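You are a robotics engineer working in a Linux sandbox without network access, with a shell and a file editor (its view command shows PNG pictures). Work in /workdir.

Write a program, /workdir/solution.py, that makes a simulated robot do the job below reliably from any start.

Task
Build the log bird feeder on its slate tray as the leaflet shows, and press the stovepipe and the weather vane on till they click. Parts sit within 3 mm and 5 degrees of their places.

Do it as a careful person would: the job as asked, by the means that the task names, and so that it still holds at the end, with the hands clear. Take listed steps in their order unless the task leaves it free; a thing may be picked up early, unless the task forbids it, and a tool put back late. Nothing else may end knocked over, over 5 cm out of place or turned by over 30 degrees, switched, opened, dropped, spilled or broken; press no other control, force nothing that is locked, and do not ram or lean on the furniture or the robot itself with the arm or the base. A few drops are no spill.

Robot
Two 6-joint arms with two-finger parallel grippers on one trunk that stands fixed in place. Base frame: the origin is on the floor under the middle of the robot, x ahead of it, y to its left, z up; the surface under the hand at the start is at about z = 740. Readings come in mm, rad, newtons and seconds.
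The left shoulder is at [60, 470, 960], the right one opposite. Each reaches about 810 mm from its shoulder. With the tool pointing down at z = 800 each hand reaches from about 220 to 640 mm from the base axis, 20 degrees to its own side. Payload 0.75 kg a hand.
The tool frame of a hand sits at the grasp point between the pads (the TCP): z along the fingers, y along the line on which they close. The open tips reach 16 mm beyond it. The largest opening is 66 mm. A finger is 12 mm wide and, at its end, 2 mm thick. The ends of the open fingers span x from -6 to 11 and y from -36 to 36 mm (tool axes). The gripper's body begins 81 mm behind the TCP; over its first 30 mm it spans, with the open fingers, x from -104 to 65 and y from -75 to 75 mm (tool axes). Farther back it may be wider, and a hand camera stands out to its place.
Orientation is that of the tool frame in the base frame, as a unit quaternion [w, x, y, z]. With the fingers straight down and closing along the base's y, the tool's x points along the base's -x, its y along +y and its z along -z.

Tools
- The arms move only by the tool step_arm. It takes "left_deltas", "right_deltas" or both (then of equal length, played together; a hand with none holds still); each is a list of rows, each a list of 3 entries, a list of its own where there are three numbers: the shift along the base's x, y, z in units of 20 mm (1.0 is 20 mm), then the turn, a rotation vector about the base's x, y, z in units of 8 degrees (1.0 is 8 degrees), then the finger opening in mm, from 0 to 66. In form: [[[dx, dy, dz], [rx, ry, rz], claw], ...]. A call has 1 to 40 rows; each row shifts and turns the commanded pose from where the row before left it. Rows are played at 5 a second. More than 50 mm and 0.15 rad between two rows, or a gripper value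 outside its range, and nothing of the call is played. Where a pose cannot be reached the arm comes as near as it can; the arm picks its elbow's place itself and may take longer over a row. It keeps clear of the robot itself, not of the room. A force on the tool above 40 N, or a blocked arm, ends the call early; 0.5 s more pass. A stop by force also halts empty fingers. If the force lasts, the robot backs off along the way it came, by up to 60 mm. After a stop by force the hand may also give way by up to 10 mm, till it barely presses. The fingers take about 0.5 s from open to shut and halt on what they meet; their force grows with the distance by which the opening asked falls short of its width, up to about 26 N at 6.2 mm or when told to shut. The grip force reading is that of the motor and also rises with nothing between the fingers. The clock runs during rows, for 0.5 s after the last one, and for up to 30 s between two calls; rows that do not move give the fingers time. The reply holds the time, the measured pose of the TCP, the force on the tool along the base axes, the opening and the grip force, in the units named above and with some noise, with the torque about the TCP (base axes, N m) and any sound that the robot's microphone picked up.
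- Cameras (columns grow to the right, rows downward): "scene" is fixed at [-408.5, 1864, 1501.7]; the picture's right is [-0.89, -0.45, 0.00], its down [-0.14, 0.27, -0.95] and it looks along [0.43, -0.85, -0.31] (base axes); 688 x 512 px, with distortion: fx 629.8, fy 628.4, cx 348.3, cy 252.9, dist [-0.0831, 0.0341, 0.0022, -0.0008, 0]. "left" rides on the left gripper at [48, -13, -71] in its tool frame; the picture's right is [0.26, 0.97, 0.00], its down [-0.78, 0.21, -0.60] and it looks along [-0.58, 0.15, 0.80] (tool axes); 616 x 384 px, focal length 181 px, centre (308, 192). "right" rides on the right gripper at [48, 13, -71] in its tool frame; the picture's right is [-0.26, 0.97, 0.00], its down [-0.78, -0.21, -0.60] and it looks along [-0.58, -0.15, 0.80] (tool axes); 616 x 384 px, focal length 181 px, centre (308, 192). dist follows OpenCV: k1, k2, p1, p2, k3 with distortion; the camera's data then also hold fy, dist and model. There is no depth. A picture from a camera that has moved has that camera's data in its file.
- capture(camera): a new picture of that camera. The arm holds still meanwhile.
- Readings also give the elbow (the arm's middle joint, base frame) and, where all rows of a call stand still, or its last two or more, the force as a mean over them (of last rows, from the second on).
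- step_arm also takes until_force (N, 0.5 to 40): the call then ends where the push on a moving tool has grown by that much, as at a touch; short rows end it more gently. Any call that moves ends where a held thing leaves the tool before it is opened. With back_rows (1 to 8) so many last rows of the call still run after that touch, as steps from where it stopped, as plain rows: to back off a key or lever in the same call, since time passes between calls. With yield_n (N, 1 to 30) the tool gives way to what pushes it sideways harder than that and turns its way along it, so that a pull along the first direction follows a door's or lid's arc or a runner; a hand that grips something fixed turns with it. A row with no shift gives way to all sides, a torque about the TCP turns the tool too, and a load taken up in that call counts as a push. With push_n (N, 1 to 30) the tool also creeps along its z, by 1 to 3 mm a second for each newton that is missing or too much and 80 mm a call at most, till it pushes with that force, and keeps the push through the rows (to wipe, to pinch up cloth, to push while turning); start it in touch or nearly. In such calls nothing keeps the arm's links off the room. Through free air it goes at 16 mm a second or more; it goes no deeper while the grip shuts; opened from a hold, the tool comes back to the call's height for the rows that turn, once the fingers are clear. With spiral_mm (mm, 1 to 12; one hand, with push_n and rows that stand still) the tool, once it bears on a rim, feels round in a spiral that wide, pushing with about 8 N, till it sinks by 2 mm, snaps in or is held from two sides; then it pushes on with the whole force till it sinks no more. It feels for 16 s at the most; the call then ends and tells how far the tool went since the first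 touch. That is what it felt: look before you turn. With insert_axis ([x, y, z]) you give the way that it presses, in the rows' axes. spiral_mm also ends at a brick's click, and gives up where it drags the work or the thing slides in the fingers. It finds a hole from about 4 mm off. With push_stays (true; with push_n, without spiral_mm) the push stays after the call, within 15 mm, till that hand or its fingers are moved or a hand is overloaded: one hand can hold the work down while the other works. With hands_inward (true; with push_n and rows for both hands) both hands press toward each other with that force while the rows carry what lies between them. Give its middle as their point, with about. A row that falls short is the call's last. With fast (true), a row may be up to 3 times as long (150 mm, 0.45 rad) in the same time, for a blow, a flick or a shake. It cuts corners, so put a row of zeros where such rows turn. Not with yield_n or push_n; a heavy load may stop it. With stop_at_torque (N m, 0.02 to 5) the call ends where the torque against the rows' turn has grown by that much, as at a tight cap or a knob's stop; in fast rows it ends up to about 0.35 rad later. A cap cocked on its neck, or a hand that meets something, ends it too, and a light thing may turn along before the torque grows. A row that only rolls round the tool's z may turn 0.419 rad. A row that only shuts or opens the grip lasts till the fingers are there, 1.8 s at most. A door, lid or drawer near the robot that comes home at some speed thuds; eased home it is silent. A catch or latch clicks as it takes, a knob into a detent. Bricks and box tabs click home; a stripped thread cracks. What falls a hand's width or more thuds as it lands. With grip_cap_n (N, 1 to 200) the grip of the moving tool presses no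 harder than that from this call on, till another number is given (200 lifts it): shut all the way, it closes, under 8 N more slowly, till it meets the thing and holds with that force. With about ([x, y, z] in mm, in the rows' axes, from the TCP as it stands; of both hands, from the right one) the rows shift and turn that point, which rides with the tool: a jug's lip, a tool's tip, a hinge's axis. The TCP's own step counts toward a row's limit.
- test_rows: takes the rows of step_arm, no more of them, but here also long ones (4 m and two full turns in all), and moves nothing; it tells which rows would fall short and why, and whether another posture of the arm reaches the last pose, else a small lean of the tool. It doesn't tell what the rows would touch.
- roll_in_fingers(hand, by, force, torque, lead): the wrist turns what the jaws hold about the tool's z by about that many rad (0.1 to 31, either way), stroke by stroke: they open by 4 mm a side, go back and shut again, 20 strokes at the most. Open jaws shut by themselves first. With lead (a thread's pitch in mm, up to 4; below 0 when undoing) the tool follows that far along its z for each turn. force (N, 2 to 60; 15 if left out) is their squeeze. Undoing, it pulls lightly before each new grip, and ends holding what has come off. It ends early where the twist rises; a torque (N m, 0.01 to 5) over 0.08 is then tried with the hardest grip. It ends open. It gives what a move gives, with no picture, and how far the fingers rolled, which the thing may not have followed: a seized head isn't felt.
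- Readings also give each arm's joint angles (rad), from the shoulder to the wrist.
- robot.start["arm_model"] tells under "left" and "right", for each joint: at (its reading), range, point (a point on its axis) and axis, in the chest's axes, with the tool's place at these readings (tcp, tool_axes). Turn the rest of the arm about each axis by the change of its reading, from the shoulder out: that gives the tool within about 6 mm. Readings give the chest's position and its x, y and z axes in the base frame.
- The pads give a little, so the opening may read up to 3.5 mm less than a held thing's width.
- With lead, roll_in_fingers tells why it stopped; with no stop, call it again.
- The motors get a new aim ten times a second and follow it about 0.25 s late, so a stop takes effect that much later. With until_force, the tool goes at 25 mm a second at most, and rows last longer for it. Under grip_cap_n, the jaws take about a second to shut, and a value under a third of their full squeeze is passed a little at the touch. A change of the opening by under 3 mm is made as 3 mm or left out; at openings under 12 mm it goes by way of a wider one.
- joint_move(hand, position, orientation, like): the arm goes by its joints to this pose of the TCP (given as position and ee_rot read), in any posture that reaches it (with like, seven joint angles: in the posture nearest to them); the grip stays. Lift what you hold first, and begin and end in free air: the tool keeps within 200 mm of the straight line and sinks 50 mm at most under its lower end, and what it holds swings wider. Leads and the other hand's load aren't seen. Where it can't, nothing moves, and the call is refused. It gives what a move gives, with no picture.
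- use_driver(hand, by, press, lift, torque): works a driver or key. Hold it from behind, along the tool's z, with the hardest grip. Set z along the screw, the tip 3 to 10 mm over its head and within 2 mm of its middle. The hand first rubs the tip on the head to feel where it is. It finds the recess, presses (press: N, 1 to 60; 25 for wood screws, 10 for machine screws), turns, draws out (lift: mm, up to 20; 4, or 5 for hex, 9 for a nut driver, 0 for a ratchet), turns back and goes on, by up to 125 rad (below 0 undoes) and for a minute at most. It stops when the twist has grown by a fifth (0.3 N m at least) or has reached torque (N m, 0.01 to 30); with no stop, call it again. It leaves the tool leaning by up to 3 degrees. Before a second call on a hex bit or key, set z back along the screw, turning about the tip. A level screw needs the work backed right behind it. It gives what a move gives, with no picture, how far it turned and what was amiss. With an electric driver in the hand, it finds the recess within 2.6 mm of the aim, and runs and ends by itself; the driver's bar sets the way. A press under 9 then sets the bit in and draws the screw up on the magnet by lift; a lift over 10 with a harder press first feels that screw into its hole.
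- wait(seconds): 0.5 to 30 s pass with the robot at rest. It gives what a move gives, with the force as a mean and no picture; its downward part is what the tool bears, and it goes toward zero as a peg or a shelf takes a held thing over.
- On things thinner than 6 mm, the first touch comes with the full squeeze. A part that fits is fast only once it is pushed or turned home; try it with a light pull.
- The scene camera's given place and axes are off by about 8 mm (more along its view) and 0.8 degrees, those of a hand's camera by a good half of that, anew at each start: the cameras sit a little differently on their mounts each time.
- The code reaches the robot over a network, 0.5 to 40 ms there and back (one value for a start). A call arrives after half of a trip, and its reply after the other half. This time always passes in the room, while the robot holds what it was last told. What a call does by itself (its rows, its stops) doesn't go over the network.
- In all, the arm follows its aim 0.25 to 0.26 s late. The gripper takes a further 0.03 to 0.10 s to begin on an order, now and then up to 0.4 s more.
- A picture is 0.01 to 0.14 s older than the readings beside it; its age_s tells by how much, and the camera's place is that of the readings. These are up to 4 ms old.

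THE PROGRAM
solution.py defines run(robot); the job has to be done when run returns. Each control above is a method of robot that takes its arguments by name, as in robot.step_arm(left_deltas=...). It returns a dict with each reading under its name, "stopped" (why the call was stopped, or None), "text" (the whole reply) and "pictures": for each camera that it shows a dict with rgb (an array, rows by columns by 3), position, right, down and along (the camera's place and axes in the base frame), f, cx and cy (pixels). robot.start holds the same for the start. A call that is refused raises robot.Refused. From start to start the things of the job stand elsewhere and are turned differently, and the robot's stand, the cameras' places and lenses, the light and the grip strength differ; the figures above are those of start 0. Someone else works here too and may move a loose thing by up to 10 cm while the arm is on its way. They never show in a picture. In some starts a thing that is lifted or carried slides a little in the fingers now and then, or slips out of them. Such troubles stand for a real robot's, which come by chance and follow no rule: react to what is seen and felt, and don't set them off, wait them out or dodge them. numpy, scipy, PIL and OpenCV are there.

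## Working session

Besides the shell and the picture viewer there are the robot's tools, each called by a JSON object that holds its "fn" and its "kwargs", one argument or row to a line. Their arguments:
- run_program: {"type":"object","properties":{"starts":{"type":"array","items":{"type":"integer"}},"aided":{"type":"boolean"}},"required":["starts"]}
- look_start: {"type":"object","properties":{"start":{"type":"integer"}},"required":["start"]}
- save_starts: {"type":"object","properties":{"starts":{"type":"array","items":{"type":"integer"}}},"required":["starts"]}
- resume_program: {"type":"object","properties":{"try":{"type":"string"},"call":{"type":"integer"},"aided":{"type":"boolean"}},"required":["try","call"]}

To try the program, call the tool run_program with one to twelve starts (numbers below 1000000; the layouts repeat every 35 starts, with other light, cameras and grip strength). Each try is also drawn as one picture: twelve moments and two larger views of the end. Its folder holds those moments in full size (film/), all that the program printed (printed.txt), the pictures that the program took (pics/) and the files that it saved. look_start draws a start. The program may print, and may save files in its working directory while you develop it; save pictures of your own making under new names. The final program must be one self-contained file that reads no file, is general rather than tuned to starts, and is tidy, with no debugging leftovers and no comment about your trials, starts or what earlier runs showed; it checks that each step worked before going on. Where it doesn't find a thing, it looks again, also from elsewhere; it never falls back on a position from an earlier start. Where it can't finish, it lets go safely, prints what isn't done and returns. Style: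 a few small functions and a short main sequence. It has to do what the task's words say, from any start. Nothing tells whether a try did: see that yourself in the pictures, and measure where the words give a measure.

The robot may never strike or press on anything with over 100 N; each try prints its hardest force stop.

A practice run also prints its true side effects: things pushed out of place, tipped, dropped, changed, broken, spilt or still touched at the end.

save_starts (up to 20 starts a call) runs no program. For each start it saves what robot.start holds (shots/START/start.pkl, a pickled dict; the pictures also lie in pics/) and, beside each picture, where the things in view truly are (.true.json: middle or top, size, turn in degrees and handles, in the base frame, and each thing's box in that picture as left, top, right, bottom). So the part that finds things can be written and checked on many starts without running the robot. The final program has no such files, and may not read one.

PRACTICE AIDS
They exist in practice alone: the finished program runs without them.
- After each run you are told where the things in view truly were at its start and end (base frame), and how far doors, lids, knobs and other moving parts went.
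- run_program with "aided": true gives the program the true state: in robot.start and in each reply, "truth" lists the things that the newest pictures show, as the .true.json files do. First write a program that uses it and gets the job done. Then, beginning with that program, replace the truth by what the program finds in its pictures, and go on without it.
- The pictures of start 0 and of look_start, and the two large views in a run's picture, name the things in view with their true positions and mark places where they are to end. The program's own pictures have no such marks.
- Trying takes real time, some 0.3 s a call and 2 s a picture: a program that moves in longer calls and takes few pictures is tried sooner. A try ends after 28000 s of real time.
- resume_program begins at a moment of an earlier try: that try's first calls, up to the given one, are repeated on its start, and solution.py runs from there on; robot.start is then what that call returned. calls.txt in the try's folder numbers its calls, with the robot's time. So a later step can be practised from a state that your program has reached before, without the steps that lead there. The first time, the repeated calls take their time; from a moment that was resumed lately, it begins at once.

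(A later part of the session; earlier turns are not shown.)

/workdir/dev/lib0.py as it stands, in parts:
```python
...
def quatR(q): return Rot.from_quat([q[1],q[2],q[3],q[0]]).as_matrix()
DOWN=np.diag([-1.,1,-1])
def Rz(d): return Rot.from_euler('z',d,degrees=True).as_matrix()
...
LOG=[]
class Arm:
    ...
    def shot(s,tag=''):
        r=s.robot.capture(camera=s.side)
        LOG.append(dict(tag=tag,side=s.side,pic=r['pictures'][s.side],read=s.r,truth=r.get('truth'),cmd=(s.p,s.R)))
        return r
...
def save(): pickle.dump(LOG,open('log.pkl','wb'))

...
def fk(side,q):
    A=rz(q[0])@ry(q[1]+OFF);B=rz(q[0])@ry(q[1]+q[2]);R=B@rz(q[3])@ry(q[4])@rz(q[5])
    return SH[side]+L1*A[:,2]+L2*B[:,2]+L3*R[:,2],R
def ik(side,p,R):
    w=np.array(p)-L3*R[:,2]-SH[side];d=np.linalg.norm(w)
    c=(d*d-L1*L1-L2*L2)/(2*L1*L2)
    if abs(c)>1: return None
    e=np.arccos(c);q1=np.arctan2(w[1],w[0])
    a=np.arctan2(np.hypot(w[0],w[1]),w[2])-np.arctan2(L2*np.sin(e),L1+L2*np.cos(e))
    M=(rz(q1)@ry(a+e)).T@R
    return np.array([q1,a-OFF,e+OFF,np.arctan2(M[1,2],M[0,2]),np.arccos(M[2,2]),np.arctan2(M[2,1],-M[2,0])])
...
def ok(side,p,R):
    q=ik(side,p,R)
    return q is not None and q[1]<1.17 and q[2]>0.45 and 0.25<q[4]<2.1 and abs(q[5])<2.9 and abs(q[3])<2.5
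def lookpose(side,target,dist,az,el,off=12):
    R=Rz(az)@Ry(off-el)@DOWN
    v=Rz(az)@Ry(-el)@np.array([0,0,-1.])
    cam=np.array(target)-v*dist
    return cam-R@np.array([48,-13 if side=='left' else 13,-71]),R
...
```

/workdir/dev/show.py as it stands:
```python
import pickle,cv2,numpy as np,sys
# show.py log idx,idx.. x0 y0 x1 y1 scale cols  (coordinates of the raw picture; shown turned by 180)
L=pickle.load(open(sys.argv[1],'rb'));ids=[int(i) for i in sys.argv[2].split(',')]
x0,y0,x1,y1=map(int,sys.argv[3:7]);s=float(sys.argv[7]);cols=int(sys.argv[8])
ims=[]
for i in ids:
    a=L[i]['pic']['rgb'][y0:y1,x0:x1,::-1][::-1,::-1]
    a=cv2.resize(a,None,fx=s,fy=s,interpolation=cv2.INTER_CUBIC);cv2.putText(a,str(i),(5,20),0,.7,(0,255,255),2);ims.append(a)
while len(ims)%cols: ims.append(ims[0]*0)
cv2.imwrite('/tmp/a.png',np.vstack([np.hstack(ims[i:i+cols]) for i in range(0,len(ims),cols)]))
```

View /tmp/a.png

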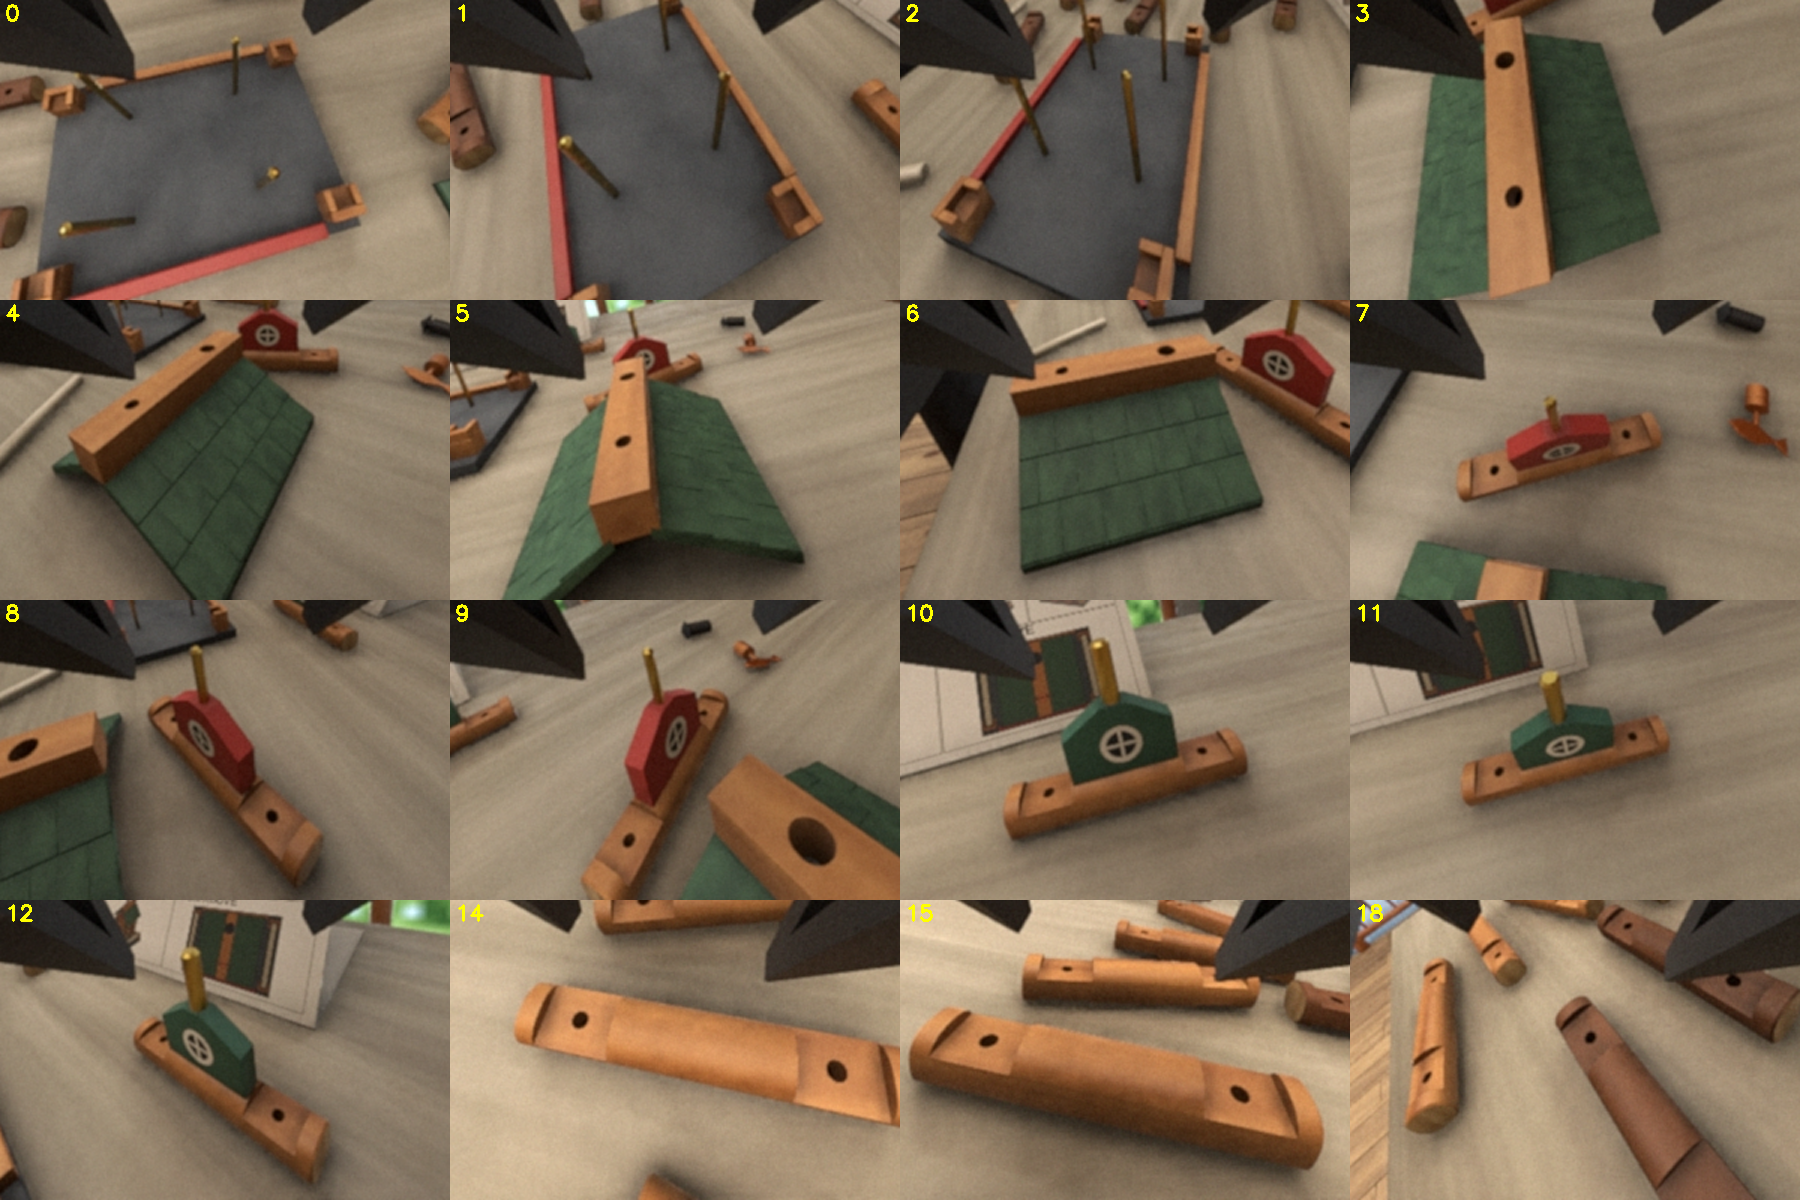

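```bash
cd /workdir; cat > dev/grid.py <<'EOF'
import pickle,cv2,numpy as np,sys
def grid(rgb,x0,y0,x1,y1,s,step=20,gain=1.3):
    a=np.clip(rgb[y0:y1,x0:x1,::-1]*gain,0,255).astype(np.uint8)
    a=cv2.resize(a,None,fx=s,fy=s,interpolation=cv2.INTER_CUBIC)
    for x in range(-(-x0//step)*step,x1,step):
        cv2.putText(a,str(x),(int((x-x0+.5)*s)-12,12),0,.4,(0,255,255),1)
        for y in range(-(-y0//step)*step,y1,step):
            cv2.drawMarker(a,(int((x-x0+.5)*s),int((y-y0+.5)*s)),(255,255,0),cv2.MARKER_CROSS,5,1)
    for y in range(-(-y0//step)*step,y1,step): cv2.putText(a,str(y),(0,int((y-y0+.5)*s)+4),0,.4,(0,255,255),1)
    return a
if __name__=='__main__':
    L=pickle.load(open(sys.argv[1],'rb'));ids=[int(i) for i in sys.argv[2].split(',')]
    x0,y0,x1,y1=map(int,sys.argv[3:7]);s=float(sys.argv[7])
    cv2.imwrite('/tmp/a.png',np.vstack([grid(L[i]['pic']['rgb'],x0,y0,x1,y1,s) for i in ids]))
EOF
python3 dev/grid.py runs/006_start15/log.pkl 0,1 200 0 480 200 4
```

```text
(no output)
```

View /tmp/a.png

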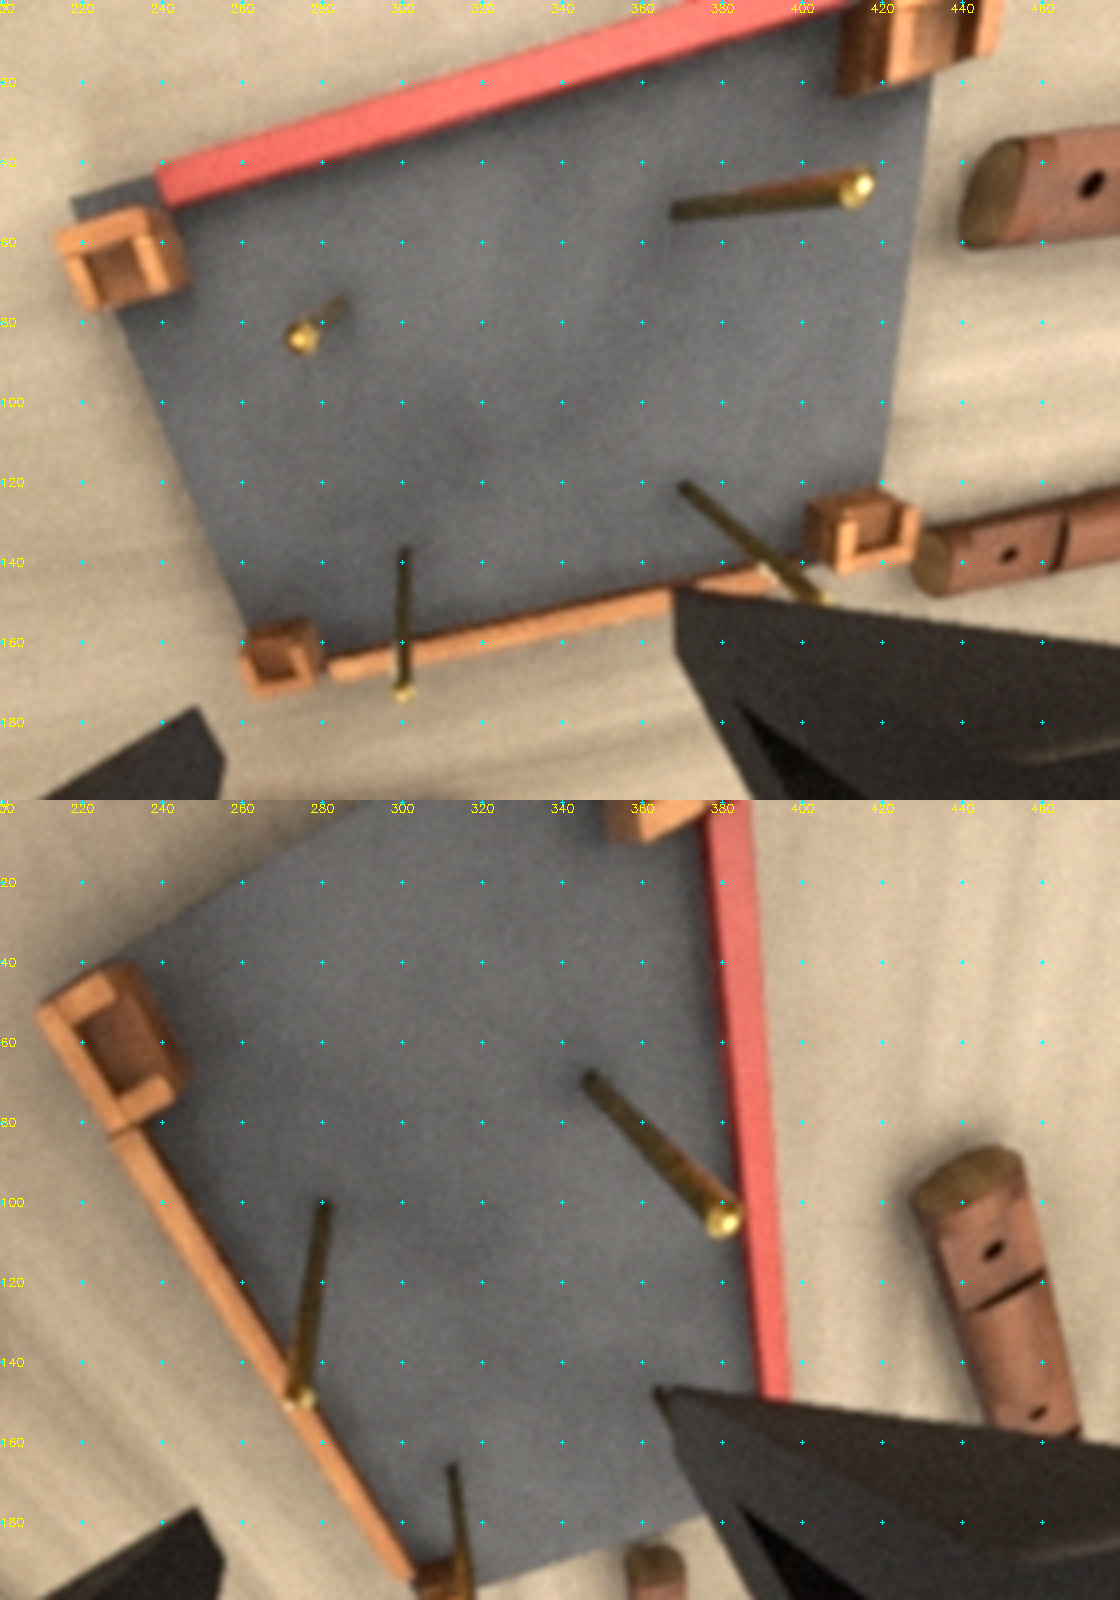

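{"fn": "save_starts", "kwargs": {
  "starts": [50,85,120,155,190,225,260,295]
}}

```text
shots/50: start.pkl, pics/000_scene.true.json, pics/000_right.true.json, pics/000_left.true.json
shots/85: start.pkl, pics/000_scene.true.json, pics/000_right.true.json, pics/000_left.true.json
shots/120: start.pkl, pics/000_scene.true.json, pics/000_right.true.json, pics/000_left.true.json
shots/155: start.pkl, pics/000_scene.true.json, pics/000_right.true.json, pics/000_left.true.json
shots/190: start.pkl, pics/000_scene.true.json, pics/000_right.true.json, pics/000_left.true.json
shots/225: start.pkl, pics/000_scene.true.json, pics/000_right.true.json, pics/000_left.true.json
shots/260: start.pkl, pics/000_scene.true.json, pics/000_right.true.json, pics/000_left.true.json
shots/295: start.pkl, pics/000_scene.true.json, pics/000_right.true.json, pics/000_left.true.json
```

```bash
cd /workdir; python3 -c "
import pickle,cv2,numpy as np,json
for s in list(range(35))+[50, 85, 120, 155, 190, 225, 260, 295]:
    st=pickle.load(open(f'shots/{s}/start.pkl','rb'));o=[]
    for c in ['left','right']:
        g=cv2.cvtColor(st['pictures'][c]['rgb'],cv2.COLOR_RGB2GRAY).astype(np.float32)
        a=np.hypot(*np.gradient(g));b=np.hypot(*np.gradient(cv2.GaussianBlur(g,(0,0),2)))
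        m=b>np.percentile(b,97)
        n=np.median(np.abs(g-cv2.medianBlur(g,3))[:100])
        o+=[np.percentile(a[m],90)/np.percentile(b[m],90),np.std((g-cv2.GaussianBlur(g,(0,0),1))[b<0.4]),np.median(g[20:140,200:400])]
    t=json.load(open(f'shots/{s}/pics/000_left.true.json'))['things'][0]
    print(s,np.round(o,2),t['centre'] if s>34 else '')
"
```

```text
0 [  2.25   0.9  135.     2.68   1.44 144.  ] 
1 [  2.35   1.37 170.     3.31   1.62 134.  ] 
2 [  2.91   1.29 117.     3.06   1.27 108.  ] 
3 [  2.6    1.14 122.     2.25   1.36  95.  ] 
4 [  2.34   0.91 114.     2.89   1.74 124.  ] 
5 [  2.75   1.71 128.     2.58   1.29 124.  ] 
6 [  2.2    1.26 165.     2.26   1.39 129.  ] 
7 [  3.69   3.17 117.     2.6    1.27 119.  ] 
8 [  2.23   1.14 109.     2.77   1.36 110.  ] 
9 [  3.36   2.1  128.     2.55   1.64 112.  ] 
10 [  2.95   1.39 105.     2.42   0.82  89.  ] 
11 [ 2.6   1.13 94.    3.73  2.02 99.  ] 
12 [  2.67   1.18 116.     2.5    1.47 123.  ] 
13 [  3.33   1.78 122.     2.73   1.05 105.  ] 
14 [  2.45   1.06 150.     2.63   1.12 154.  ] 
15 [  2.     1.56 167.     2.06   1.31 128.  ] 
16 [  2.86   1.63  82.     2.49   0.99 109.  ] 
17 [  2.65   1.   128.     3.32   1.69 125.  ] 
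18 [  2.67   1.32 117.     3.24   1.59 123.  ] 
19 [  3.88   2.45 112.     2.68   1.19 100.  ] 
20 [  3.03   1.66 118.     2.27   0.82 127.  ] 
21 [  2.42   1.08 106.     2.18   0.97 106.  ] 
22 [  3.85   1.98 138.     2.78   1.76 125.  ] 
23 [  2.16   1.25 148.     2.43   1.05 103.  ] 
24 [  2.33   1.24 145.     2.76   1.02 136.  ] 
25 [  2.54   1.25 119.     3.03   1.66  96.  ] 
26 [  3.1    1.8  137.     2.45   1.06 142.  ] 
27 [  3.01   1.45  86.     2.61   1.72 100.  ] 
28 [  2.93   1.7  125.     2.64   1.16 112.  ] 
29 [  3.5    1.95 139.     2.15   1.34 147.  ] 
30 [  2.55   1.03 141.     2.57   1.47 123.  ] 
31 [  2.48   1.3  119.     2.56   1.05 125.  ] 
32 [  2.22   0.98 130.     2.48   1.28 131.  ] 
33 [  3.52   1.87 118.     2.67   1.08 104.  ] 
34 [  2.15   0.76 109.     2.3    1.46 119.  ] 
50 [  4.04   2.51 112.     2.28   0.85  93.  ] [249.0, -38.0, 746.0]
85 [  2.82   1.37 125.     2.42   1.07 106.  ] [282.0, -255.0, 746.0]
120 [  2.92   2.13 109.     2.35   1.63 122.  ] [249.0, -38.0, 746.0]
155 [  2.12   1.66 103.     1.96   0.85 116.  ] [249.0, -38.0, 746.0]
190 [  2.42   1.01 108.     3.69   1.68  87.  ] [249.0, -38.0, 746.0]
225 [  2.5    1.07 103.     2.93   1.3  121.  ] [249.0, -38.0, 746.0]
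260 [  2.68   1.24 182.     2.73   1.21 109.  ] [249.0, -38.0, 746.0]
295 [  2.39   1.82 117.     2.96   1.9   92.  ] [249.0, -38.0, 746.0]
```

```bash
cd /workdir; python3 dev/grid.py runs/006_start15/log.pkl 13 150 0 450 200 3; cat >> dev/lib0.py <<'EOF'

def jgo(A,p,R,g=None,still=2,step=25,**kw):
    if g is not None: A.g=g
    q0=ik(A.side,A.p,A.R);q1=ik(A.side,p,R)
    for n in range(1,39):
        P=[fk(A.side,q0+(q1-q0)*t) for t in np.linspace(0,1,n+1)]
        rows=[[list((b[0]-a[0])/20),list(np.degrees(Rot.from_matrix(b[1]@a[1].T).as_rotvec())/8),A.g] for a,b in zip(P,P[1:])]
        if max(np.linalg.norm(r[0]) for r in rows)<step/20 and max(np.linalg.norm(r[1]) for r in rows)<0.95: break
    A.r=A.robot.step_arm(**{A.side+'_deltas':rows+[[[0,0,0],[0,0,0],A.g]]*still},**kw)
    A.p=np.array(p,float);A.R=R
    s=A
    print('go',s.side,np.round(p,1),'err',np.round(np.array(s.r[s.side+'_position'])-s.p,1),np.round(np.degrees(Rot.from_matrix(quatR(s.r[s.side+'_ee_rot'])@R.T).as_rotvec()),2),s.r['stopped'],s.r[s.side+'_force'],s.r[s.side+'_finger_gap'],[k for k in s.r if 'reach' in k or 'sound' in k])
def view(A,target,dist,az,el,tag,zmin=800,off=12,via=None):
    p,R=lookpose(A.side,target,dist,az,el,off)
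    if not ok(A.side,p,R) or p[2]<zmin: print('skip',tag,az,el,p,ik(A.side,p,R));return
    if via:
        up=np.array([p[0],p[1],max(via,p[2])])
        if not ok(A.side,up,R): print('skip',tag,az,el,'via');return
        jgo(A,[A.p[0],A.p[1],max(via,A.p[2])],A.R,still=0)
        jgo(A,up,R,still=0)
    jgo(A,p,R);A.shot(tag)
EOF
python3 -c "
import pickle,numpy as np
L=pickle.load(open('runs/006_start15/log.pkl','rb'))
def ray(p,u,v,z):
    r=p['along']+p['right']*(u-p['cx'])/p['f']+p['down']*(v-p['cy'])/p['f']
    return p['position']+r*(z-p['position'][2])/r[2]
p=L[7]['pic']
print(ray(p,458-406/1.5,200-120/1.5,748),ray(p,458-390/1.5,200-20/1.5,748))
p=L[0]['pic']
for uv in [(285,75),(367,52),(370,120),(301,136),(217,49),(275,84)]: print(ray(p,*uv,748))
"
```

```text
[ 482.90128523 -543.18774261  748.        ] [ 577.03328015 -558.32668363  748.        ]
[ 419.77366658 -205.37727987  748.        ]
[ 422.9261347  -116.21282045  748.        ]
[ 492.15381534 -118.15610297  748.        ]
[ 489.35616646 -207.24792402  748.        ]
[ 379.71871738 -266.54442953  748.        ]
[ 424.96075689 -219.22348126  748.        ]
```

View /tmp/a.png

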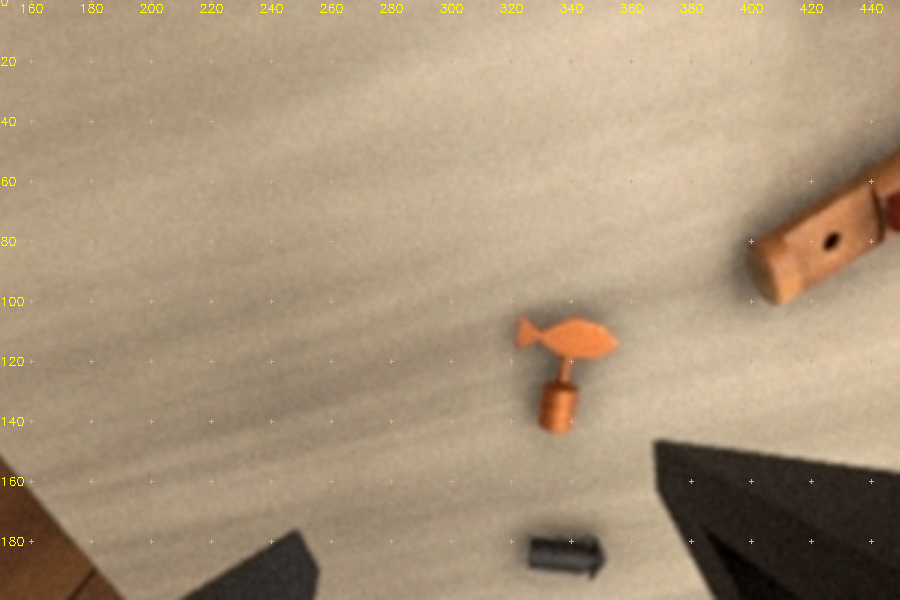

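```bash
cd /workdir; cat > solution.py <<'EOF'
import sys; sys.path.insert(0,'/workdir/dev')
from lib0 import *
def run(robot):
    R=Arm(robot,'right');L=Arm(robot,'left')
    jgo(L,[300,350,1050],DOWN)
    T=[456,-162,770]
    for az,el,d in [(0,10,220),(0,40,210),(40,40,210),(80,40,210),(80,20,210),(120,35,210),(150,30,210),(30,15,200)]:
        view(R,T,d,az,el,'tray',875)
    for az,el,d in [(0,20,100),(90,45,110),(150,40,110)]:
        view(R,[405,-245,765],d,az,el,'cradle',795,via=890)
    for az,el,d in [(0,10,170),(45,45,170),(0,55,170),(90,45,170),(150,40,170)]:
        view(R,[315,-420,780],d,az,el,'roof',835,via=900)
    for az,el,d in [(20,45,130),(20,15,150),(110,45,140),(-30,45,140)]:
        view(R,[448,-403,785],d,az,el,'red',840,via=900)
    for az,el,d in [(0,55,120),(0,25,150),(70,45,130)]:
        view(R,[616,-270,785],d,az,el,'green',825,via=900)
    for az,el,d in [(0,5,100),(0,45,100),(-80,45,100),(80,45,100),(-150,40,100)]:
        view(R,[485,-545,748],d,az,el,'vane',770,via=860)
    for az,el,d in [(0,15,100),(0,45,100),(-90,40,100),(60,45,100)]:
        view(R,[577,-558,748],d,az,el,'pipe',770,via=860)
    for az,el,d in [(18,5,110),(18,50,110),(108,50,120),(108,10,110),(60,60,130)]:
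        view(R,[316,-80,752],d,az,el,'short',780,via=900)
    for az,el,d in [(119,5,110),(119,45,110),(29,50,130)]:
        view(R,[282,-255,746],d,az,el,'perch',780,via=900)
    jgo(R,[350,-200,1000],DOWN)
    for g in [66,40,24,12,0]:
        jgo(R,R.p,R.R,g,still=5);R.shot('fingers')
    jgo(R,R.p,R.R,66)
    for yaw,g in [(60,66),(60,24),(-30,66),(-30,24),(-120,24)]:
        jgo(L,[380,60,960],Rz(yaw)@DOWN,g,still=4)
        if (yaw,g)==(60,66): view(R,[380,60,1010],260,60,75,'grip')
        else: R.shot('grip')
        LOG[-1]['other']=L.r
    save()
EOF
```

```text
(no output)
```

{"fn": "run_program", "kwargs": {
  "starts": [190]
}}

```text
start 190: the program ran to its end; ended at 222 s after 142 calls; force stops 0; side effects: none; picture: runs/008_start190/film.png
truly, at the start (base frame, mm): birch perch middle [249.0, -38.0, 746.0], turned -85.0 degrees; birch perch middle [282.0, -255.0, 746.0], turned 29.0 degrees; long log middle [252.0, 207.0, 752.0], turned -100.0 degrees; long log middle [314.0, 261.0, 752.0], turned -89.0 degrees; short log middle [327.0, 69.0, 752.0], turned -94.0 degrees; short log middle [316.0, -80.0, 752.0], turned 108.0 degrees; long log middle [381.0, 254.0, 752.0], turned -74.0 degrees; long log middle [441.0, 215.0, 752.0], turned -92.0 degrees; short log middle [393.0, 107.0, 752.0], turned -90.0 degrees; short log middle [442.0, 31.0, 752.0], turned -97.0 degrees; long log middle [517.0, 191.0, 752.0], turned -124.0 degrees; long log middle [633.0, 238.0, 752.0], turned -68.0 degrees; short log middle [616.0, 69.0, 752.0], turned 77.0 degrees; short log middle [535.0, 33.0, 752.0], turned -90.0 degrees; red gable middle [448.0, -403.0, 789.0], turned -69.0 degrees; green gable middle [616.0, -270.0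, 789.0], turned -90.0 degrees
truly, at the end (base frame, mm): birch perch middle [249.0, -38.0, 746.0], turned -85.0 degrees; birch perch middle [272.0, -189.0, 746.0], turned 29.0 degrees; long log middle [252.0, 207.0, 752.0], turned -100.0 degrees; long log middle [314.0, 261.0, 752.0], turned -89.0 degrees; short log middle [327.0, 69.0, 752.0], turned -94.0 degrees; short log middle [316.0, -80.0, 752.0], turned 108.0 degrees; long log middle [381.0, 254.0, 752.0], turned -74.0 degrees; long log middle [441.0, 215.0, 752.0], turned -92.0 degrees; short log middle [393.0, 107.0, 752.0], turned -90.0 degrees; short log middle [442.0, 31.0, 752.0], turned -97.0 degrees; long log middle [517.0, 191.0, 752.0], turned -124.0 degrees; long log middle [633.0, 238.0, 752.0], turned -68.0 degrees; short log middle [616.0, 69.0, 752.0], turned 77.0 degrees; short log middle [535.0, 33.0, 752.0], turned -90.0 degrees; red gable middle [448.0, -403.0, 789.0], turned -69.0 degrees; green gable middle [616.0, -270.0, 789.0], turned -90.0 degrees
 ] err [ 1.1 -9.6 22. ] [ 1.41  0.31 -0.76] None [-7.9, -6.2, 0.2] 65.9 []
go right [331.6 -85.9 802.7] err [ 3.6 -8.5 26.2] [ 2.19  0.02 -0.55] None [1.2, 1.1, 3.9] 65.9 []
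go right [331.6 -85.9 900. ] err [  0.8 -11.1   5.3] [ 0.43  2.1  -0.87] None [-1.2, -0.1, -6.7] 65.9 []
go right [320.2 -50.9 900. ] err [ 3.  -9.5 22.2] [ 2.18  0.41 -0.27] None [-8.2, -12.3, -2.2] 65.9 []
go right [320.2 -50.9 787.7] err [ 4.1 -8.4 25.5] [ 2.26 -0.07 -0.33] None [0.7, -0.1, 3.1] 65.9 []
skip short 60 60 [ 313.40745486 -110.4904199   805.16267857] [ 0.91096527  0.39866085  2.32785515  2.89672863  0.42940009 -3.00966108]
skip perch 119 5 [ 279.11550911 -222.98159127  779.26091154] [ 0.91293649  0.36144871  2.1480328  -0.17710399  0.68837724 -1.02392825]
go right [320.2 -50.9 900. ] err [  2.1 -11.6   1.8] [-0.01  1.29 -0.46] None [-0.4, -1.5, -6.2] 65.9 []
go right [ 292.8 -247.7  900. ] err [ 3.3 -6.7 19.1] [ 1.33  1.86 -0.55] None [9.4, 4.1, -1.5] 65.9 []
go right [ 292.8 -247.7  790.4] err [ 4.1 -7.3 27. ] [ 2.14  0.28 -0.75] None [2.6, 0.4, 4.7] 65.9 []
skip perch 29 50 [ 272.51625448 -275.12052886  803.16537657] [ 0.91083573  0.11982604  2.76493188 -2.5320876   0.43724633  2.90314317]
go right [ 350 -200 1000] err [ 3.8 -7.4 10.8] [-2.64 -0.11 -0.11] None [-0.2, -1.0, -5.9] 65.9 []
go right [ 350. -200. 1000.] err [ 4.3 -7.  11.8] [-2.64 -0.23 -0.11] None [0.8, -0.5, -5.2] 65.9 []
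go right [ 350. -200. 1000.] err [ 4.7 -7.  12.3] [-2.75 -0.46 -0.11] None [2.6, 1.4, -2.0] 40.0 []
go right [ 350. -200. 1000.] err [ 4.8 -6.8 12.8] [-2.64 -0.46 -0.11] None [3.1, 2.5, -1.1] 24.1 []
go right [ 350. -200. 1000.] err [ 5.1 -6.6 13.2] [-2.64 -0.57 -0.11] None [7.0, 5.5, 1.1] 11.9 []
go right [ 350. -200. 1000.] err [ 5.  -6.7 13.7] [-2.64 -0.57 -0.11] None [1.2, 1.5, -3.5] 0.0 []
go right [ 350. -200. 1000.] err [ 4.5 -7.  13.9] [-2.64 -0.57 -0.11] None [3.5, 3.1, -2.0] 65.9 []
go left [380  60 960] err [-3.   5.3  2.5] [ 0.66 -0.68 -0.1 ] None [-9.1, 10.9, -2.7] 65.9 []
skip grip 60 75 [ 308.21447643  -90.33617406 1087.82793941] [ 0.9560604  -0.23192778  2.0974542   0.43031727  0.19563522 -0.46452776]
go left [380  60 960] err [-2.9  4.9  2.8] [ 0.66 -0.68 -0.1 ] None [-8.9, 11.0, -4.0] 24.5 []
go left [380  60 960] err [-3.   2.6  3.2] [-0.63  0.29  0.2 ] None [-6.7, 8.0, -1.6] 65.9 []
go left [380  60 960] err [-2.8  2.6  3.2] [-0.63  0.29  0.2 ] None [-3.9, 5.6, -0.1] 24.5 []
go left [380  60 960] err [-2.6  2.2  3.3] [0.45 1.98 0.41] None [-10.1, 11.7, -3.9] 24.5 []
```

```bash
cd /workdir; cut -c1-170 runs/008_start190/printed.txt | grep -n -E "skip|reach" ; cut -c1-120 runs/008_start190/printed.txt | sed -n 68,100p;  python3 -c "
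import pickle
L=pickle.load(open('runs/008_start190/log.pkl','rb'))
print([(i,l['tag']) for i,l in enumerate(L)])
"; python3 dev/show.py runs/008_start190/log.pkl 0,1,2,3,4,5,6,7,8,9,10,11 158 0 458 200 2 3
```

```text
27:go right [ 259.3 -433.   858.3] err [ 5.2 -4.  29.8] [-0.37 -2.54 -1.25] None [-2.4, 2.1, 5.5] 65.9 ['right hand out of reach, approached as far as the arm can']
34:skip red 20 45 [ 440.23183384 -419.6616923   843.52094491] [ 0.04721016  0.12675928  2.36591056  1.05167334  0.18758392 -1.2994489 ]
56:skip vane 0 45 [ 493.21488063 -558.          785.30774148] [-0.26486438  0.42806262  2.16108409  1.62225495  0.14325316 -1.84645876]
69:skip pipe 0 45 [ 585.21488063 -571.          785.30774148] [-0.23793788  0.61611661  1.7661222   0.58575321  0.23434719 -0.77372303]
88:skip short 60 60 [ 313.40745486 -110.4904199   805.16267857] [ 0.91096527  0.39866085  2.32785515  2.89672863  0.42940009 -3.00966108]
89:skip perch 119 5 [ 279.11550911 -222.98159127  779.26091154] [ 0.91293649  0.36144871  2.1480328  -0.17710399  0.68837724 -1.02392825]
93:skip perch 29 50 [ 272.51625448 -275.12052886  803.16537657] [ 0.91083573  0.11982604  2.76493188 -2.5320876   0.43724633  2.90314317]
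102:skip grip 60 75 [ 308.21447643  -90.33617406 1087.82793941] [ 0.9560604  -0.23192778  2.0974542   0.43031727  0.19563522 -0.46452776]
go right [ 602.8 -571.   776.2] err [ 3.6 -7.6 24.8] [-1.14 -1.81 -0.37] None [3.2, -0.7, 3.2] 65.9 []
skip pipe 0 45 [ 585.21488063 -571.          785.30774148] [-0.23793788  0.61611661  1.7661222   0.58575321  0.23434719 
go right [ 602.8 -571.   860. ] err [-3.2 -6.5 -4.7] [-0.56  1.05 -0.36] None [-1.4, 0.4, -6.0] 65.9 []
go right [ 564.  -569.4  860. ] err [ 1.9 -7.   3.8] [-1.68  3.38 -0.51] None [14.9, -1.9, -2.8] 65.9 []
go right [ 564.  -569.4  784.4] err [ 2.8 -7.2 23.7] [-1.82  1.47 -0.78] None [-1.7, 0.2, 3.0] 65.9 []
go right [ 564.  -569.4  860. ] err [-2.8 -8.8 -0.1] [-2.27  3.89 -0.8 ] None [-1.0, -0.7, -4.5] 65.9 []
go right [ 592.4 -557.4  860. ] err [ 1.  -6.1 19.1] [ 1.68 -0.74 -0.52] None [-12.1, 6.4, 1.2] 65.9 []
go right [ 592.4 -557.4  785.3] err [ 3.6 -7.2 24.8] [ 1.54 -1.56 -0.27] None [3.3, -1.9, 3.8] 65.9 []
go right [ 592.4 -557.4  900. ] err [-0.2 -4.9 -2.2] [ 2.78  0.99 -0.55] None [-0.3, 1.4, -4.9] 65.9 []
go right [348.  -83.3 900. ] err [  4.8 -10.8   5.3] [-2.29 -0.51  0.12] None [4.6, 4.5, -3.7] 65.9 []
go right [348.  -83.3 785.3] err [  5.7 -10.   27.9] [-0.76 -2.25 -0.29] None [1.3, 1.7, 3.5] 65.9 []
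go right [348.  -83.3 900. ] err [  2.7 -12.2   3. ] [-2.68 -0.34 -0.08] None [0.0, -0.6, -5.9] 65.9 []
go right [317.4 -93.2 900. ] err [ 5.  -9.7 13. ] [-1.89 -1.15 -1.43] None [5.2, 10.8, -2.6] 65.9 []
go right [317.4 -93.2 796.3] err [ 4.1 -7.5 28.3] [-0.28 -2.51 -1.2 ] None [0.8, 1.9, 3.2] 65.9 []
go right [317.4 -93.2 900. ] err [  1.3 -12.2   8.2] [-2.43 -1.27 -0.88] None [0.2, -0.7, -7.0] 65.9 []
go right [331.6 -85.9 900. ] err [ 1.1 -9.6 22. ] [ 1.41  0.31 -0.76] None [-7.9, -6.2, 0.2] 65.9 []
go right [331.6 -85.9 802.7] err [ 3.6 -8.5 26.2] [ 2.19  0.02 -0.55] None [1.2, 1.1, 3.9] 65.9 []
go right [331.6 -85.9 900. ] err [  0.8 -11.1   5.3] [ 0.43  2.1  -0.87] None [-1.2, -0.1, -6.7] 65.9 []
go right [320.2 -50.9 900. ] err [ 3.  -9.5 22.2] [ 2.18  0.41 -0.27] None [-8.2, -12.3, -2.2] 65.9 []
go right [320.2 -50.9 787.7] err [ 4.1 -8.4 25.5] [ 2.26 -0.07 -0.33] None [0.7, -0.1, 3.1] 65.9 []
skip short 60 60 [ 313.40745486 -110.4904199   805.16267857] [ 0.91096527  0.39866085  2.32785515  2.89672863  0.4294000
skip perch 119 5 [ 279.11550911 -222.98159127  779.26091154] [ 0.91293649  0.36144871  2.1480328  -0.17710399  0.6883772
go right [320.2 -50.9 900. ] err [  2.1 -11.6   1.8] [-0.01  1.29 -0.46] None [-0.4, -1.5, -6.2] 65.9 []
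go right [ 292.8 -247.7  900. ] err [ 3.3 -6.7 19.1] [ 1.33  1.86 -0.55] None [9.4, 4.1, -1.5] 65.9 []
go right [ 292.8 -247.7  790.4] err [ 4.1 -7.3 27. ] [ 2.14  0.28 -0.75] None [2.6, 0.4, 4.7] 65.9 []
skip perch 29 50 [ 272.51625448 -275.12052886  803.16537657] [ 0.91083573  0.11982604  2.76493188 -2.5320876   0.4372463
go right [ 350 -200 1000] err [ 3.8 -7.4 10.8] [-2.64 -0.11 -0.11] None [-0.2, -1.0, -5.9] 65.9 []
go right [ 350. -200. 1000.] err [ 4.3 -7.  11.8] [-2.64 -0.23 -0.11] None [0.8, -0.5, -5.2] 65.9 []
go right [ 350. -200. 1000.] err [ 4.7 -7.  12.3] [-2.75 -0.46 -0.11] None [2.6, 1.4, -2.0] 40.0 []
go right [ 350. -200. 1000.] err [ 4.8 -6.8 12.8] [-2.64 -0.46 -0.11] None [3.1, 2.5, -1.1] 24.1 []
go right [ 350. -200. 1000.] err [ 5.1 -6.6 13.2] [-2.64 -0.57 -0.11] None [7.0, 5.5, 1.1] 11.9 []
go right [ 350. -200. 1000.] err [ 5.  -6.7 13.7] [-2.64 -0.57 -0.11] None [1.2, 1.5, -3.5] 0.0 []
go right [ 350. -200. 1000.] err [ 4.5 -7.  13.9] [-2.64 -0.57 -0.11] None [3.5, 3.1, -2.0] 65.9 []
[(0, 'tray'), (1, 'tray'), (2, 'tray'), (3, 'tray'), (4, 'tray'), (5, 'tray'), (6, 'tray'), (7, 'tray'), (8, 'cradle'), (9, 'cradle'), (10, 'cradle'), (11, 'roof'), (12, 'roof'), (13, 'roof'), (14, 'roof'), (15, 'roof'), (16, 'red'), (17, 'red'), (18, 'red'), (19, 'green'), (20, 'green'), (21, 'green'), (22, 'vane'), (23, 'vane'), (24, 'vane'), (25, 'vane'), (26, 'pipe'), (27, 'pipe'), (28, 'pipe'), (29, 'short'), (30, 'short'), (31, 'short'), (32, 'short'), (33, 'perch'), (34, 'fingers'), (35, 'fingers'), (36, 'fingers'), (37, 'fingers'), (38, 'fingers'), (39, 'grip'), (40, 'grip'), (41, 'grip'), (42, 'grip')]
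```

View /tmp/a.png

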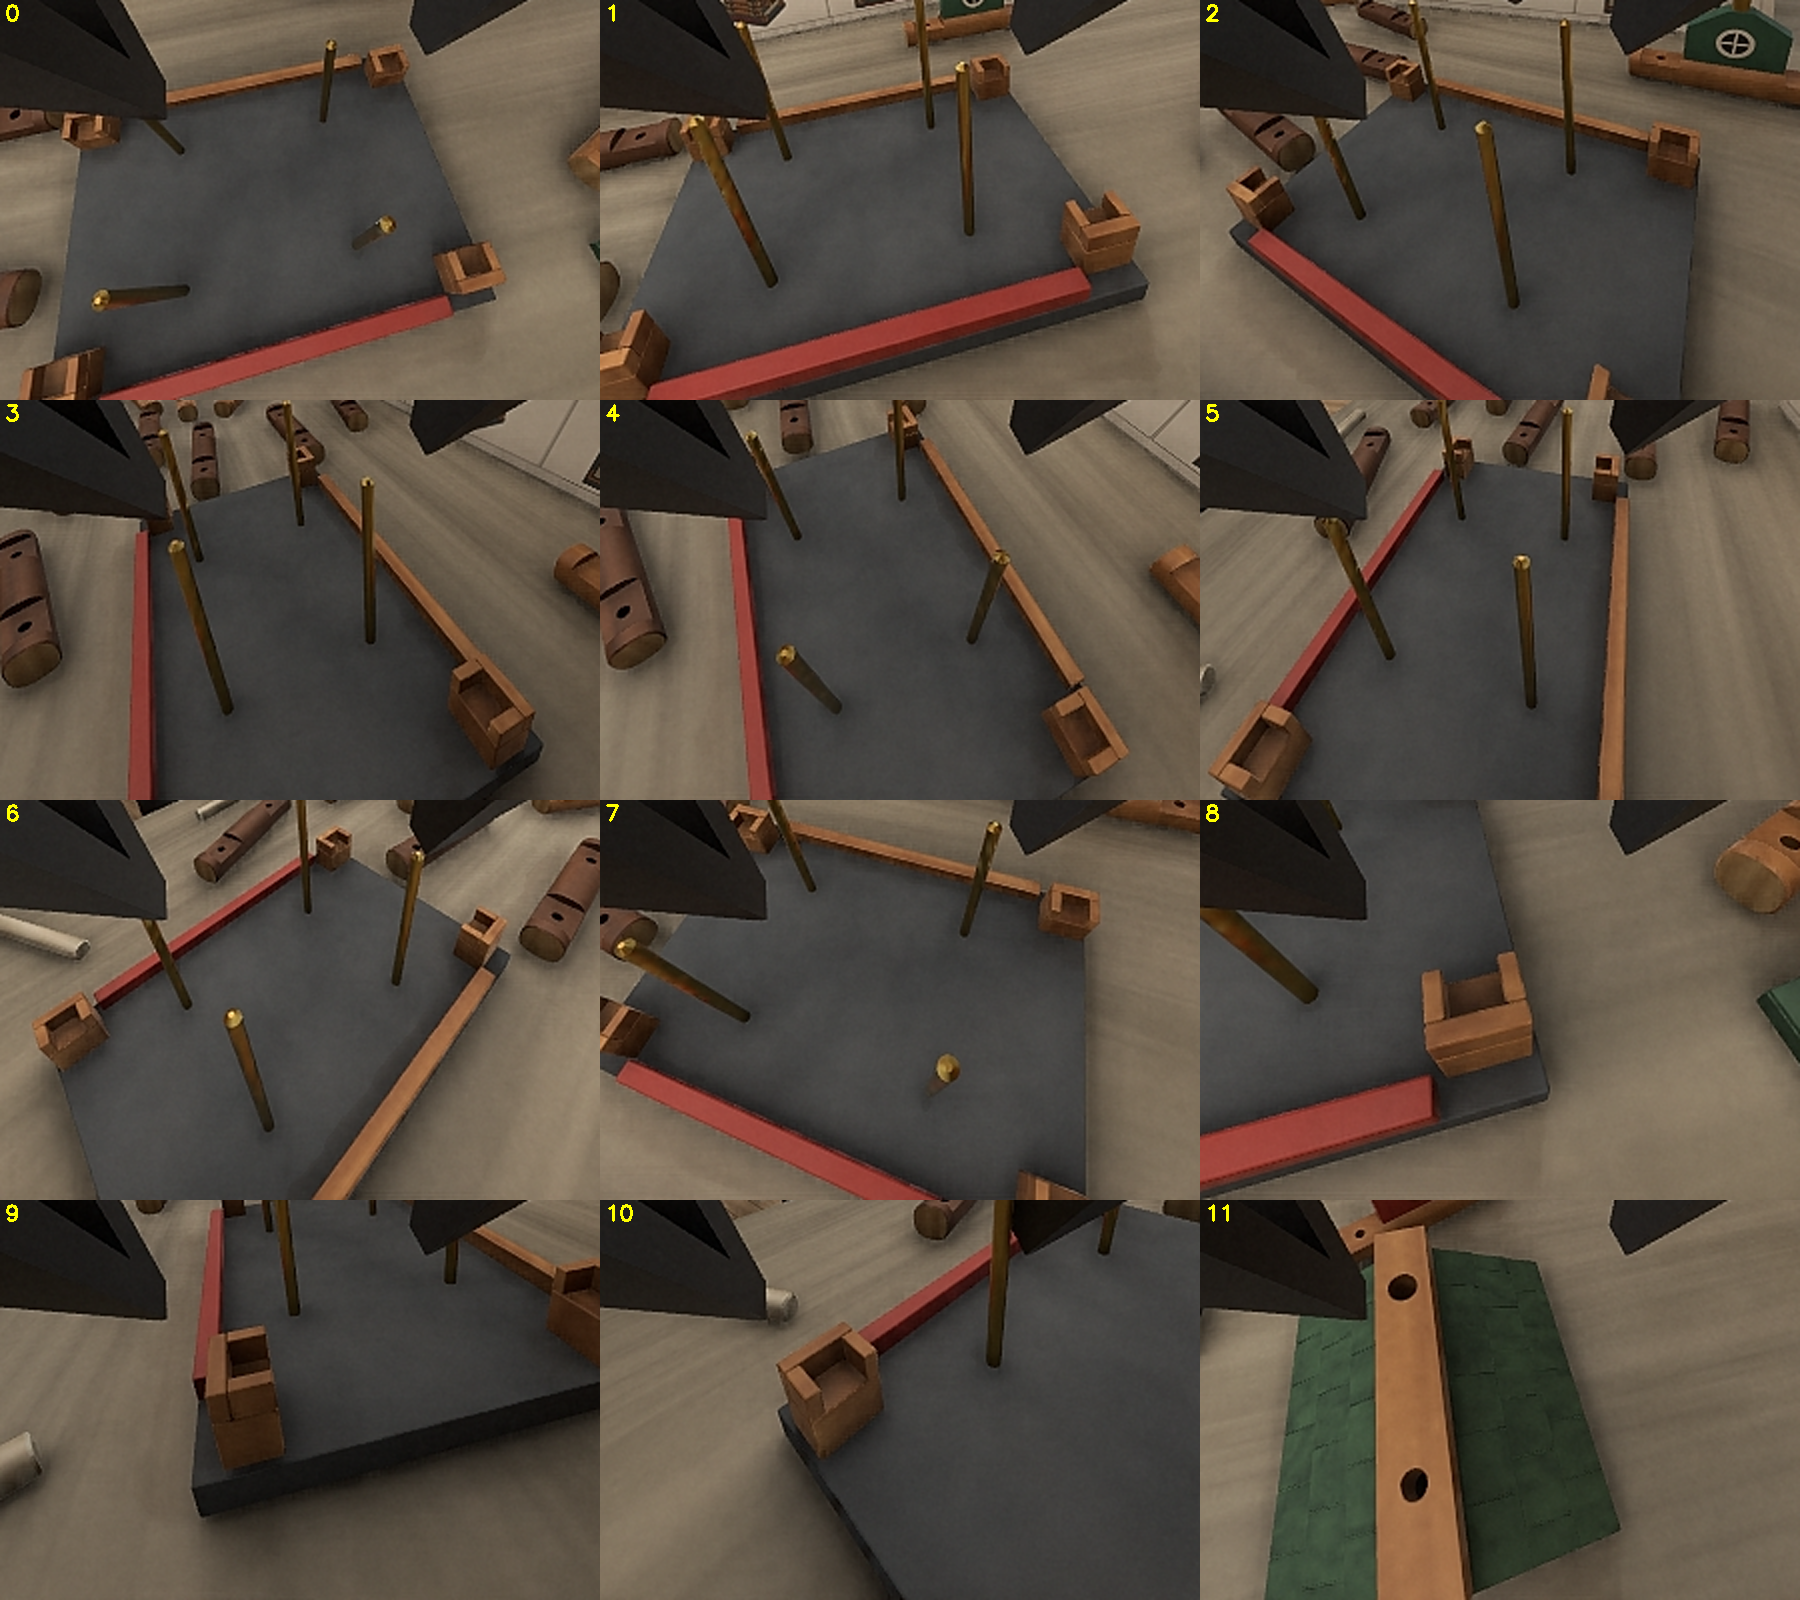

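```bash
cd /workdir; python3 dev/show.py runs/008_start190/log.pkl 12,13,15,16,17,19,21,29,30,31,32,33 168 0 448 190 2 3; cp /tmp/a.png /tmp/b.png;  python3 dev/show.py runs/008_start190/log.pkl 22,23,24,25,26,27,28 238 30 378 150 3 4
```

```text
(no output)
```

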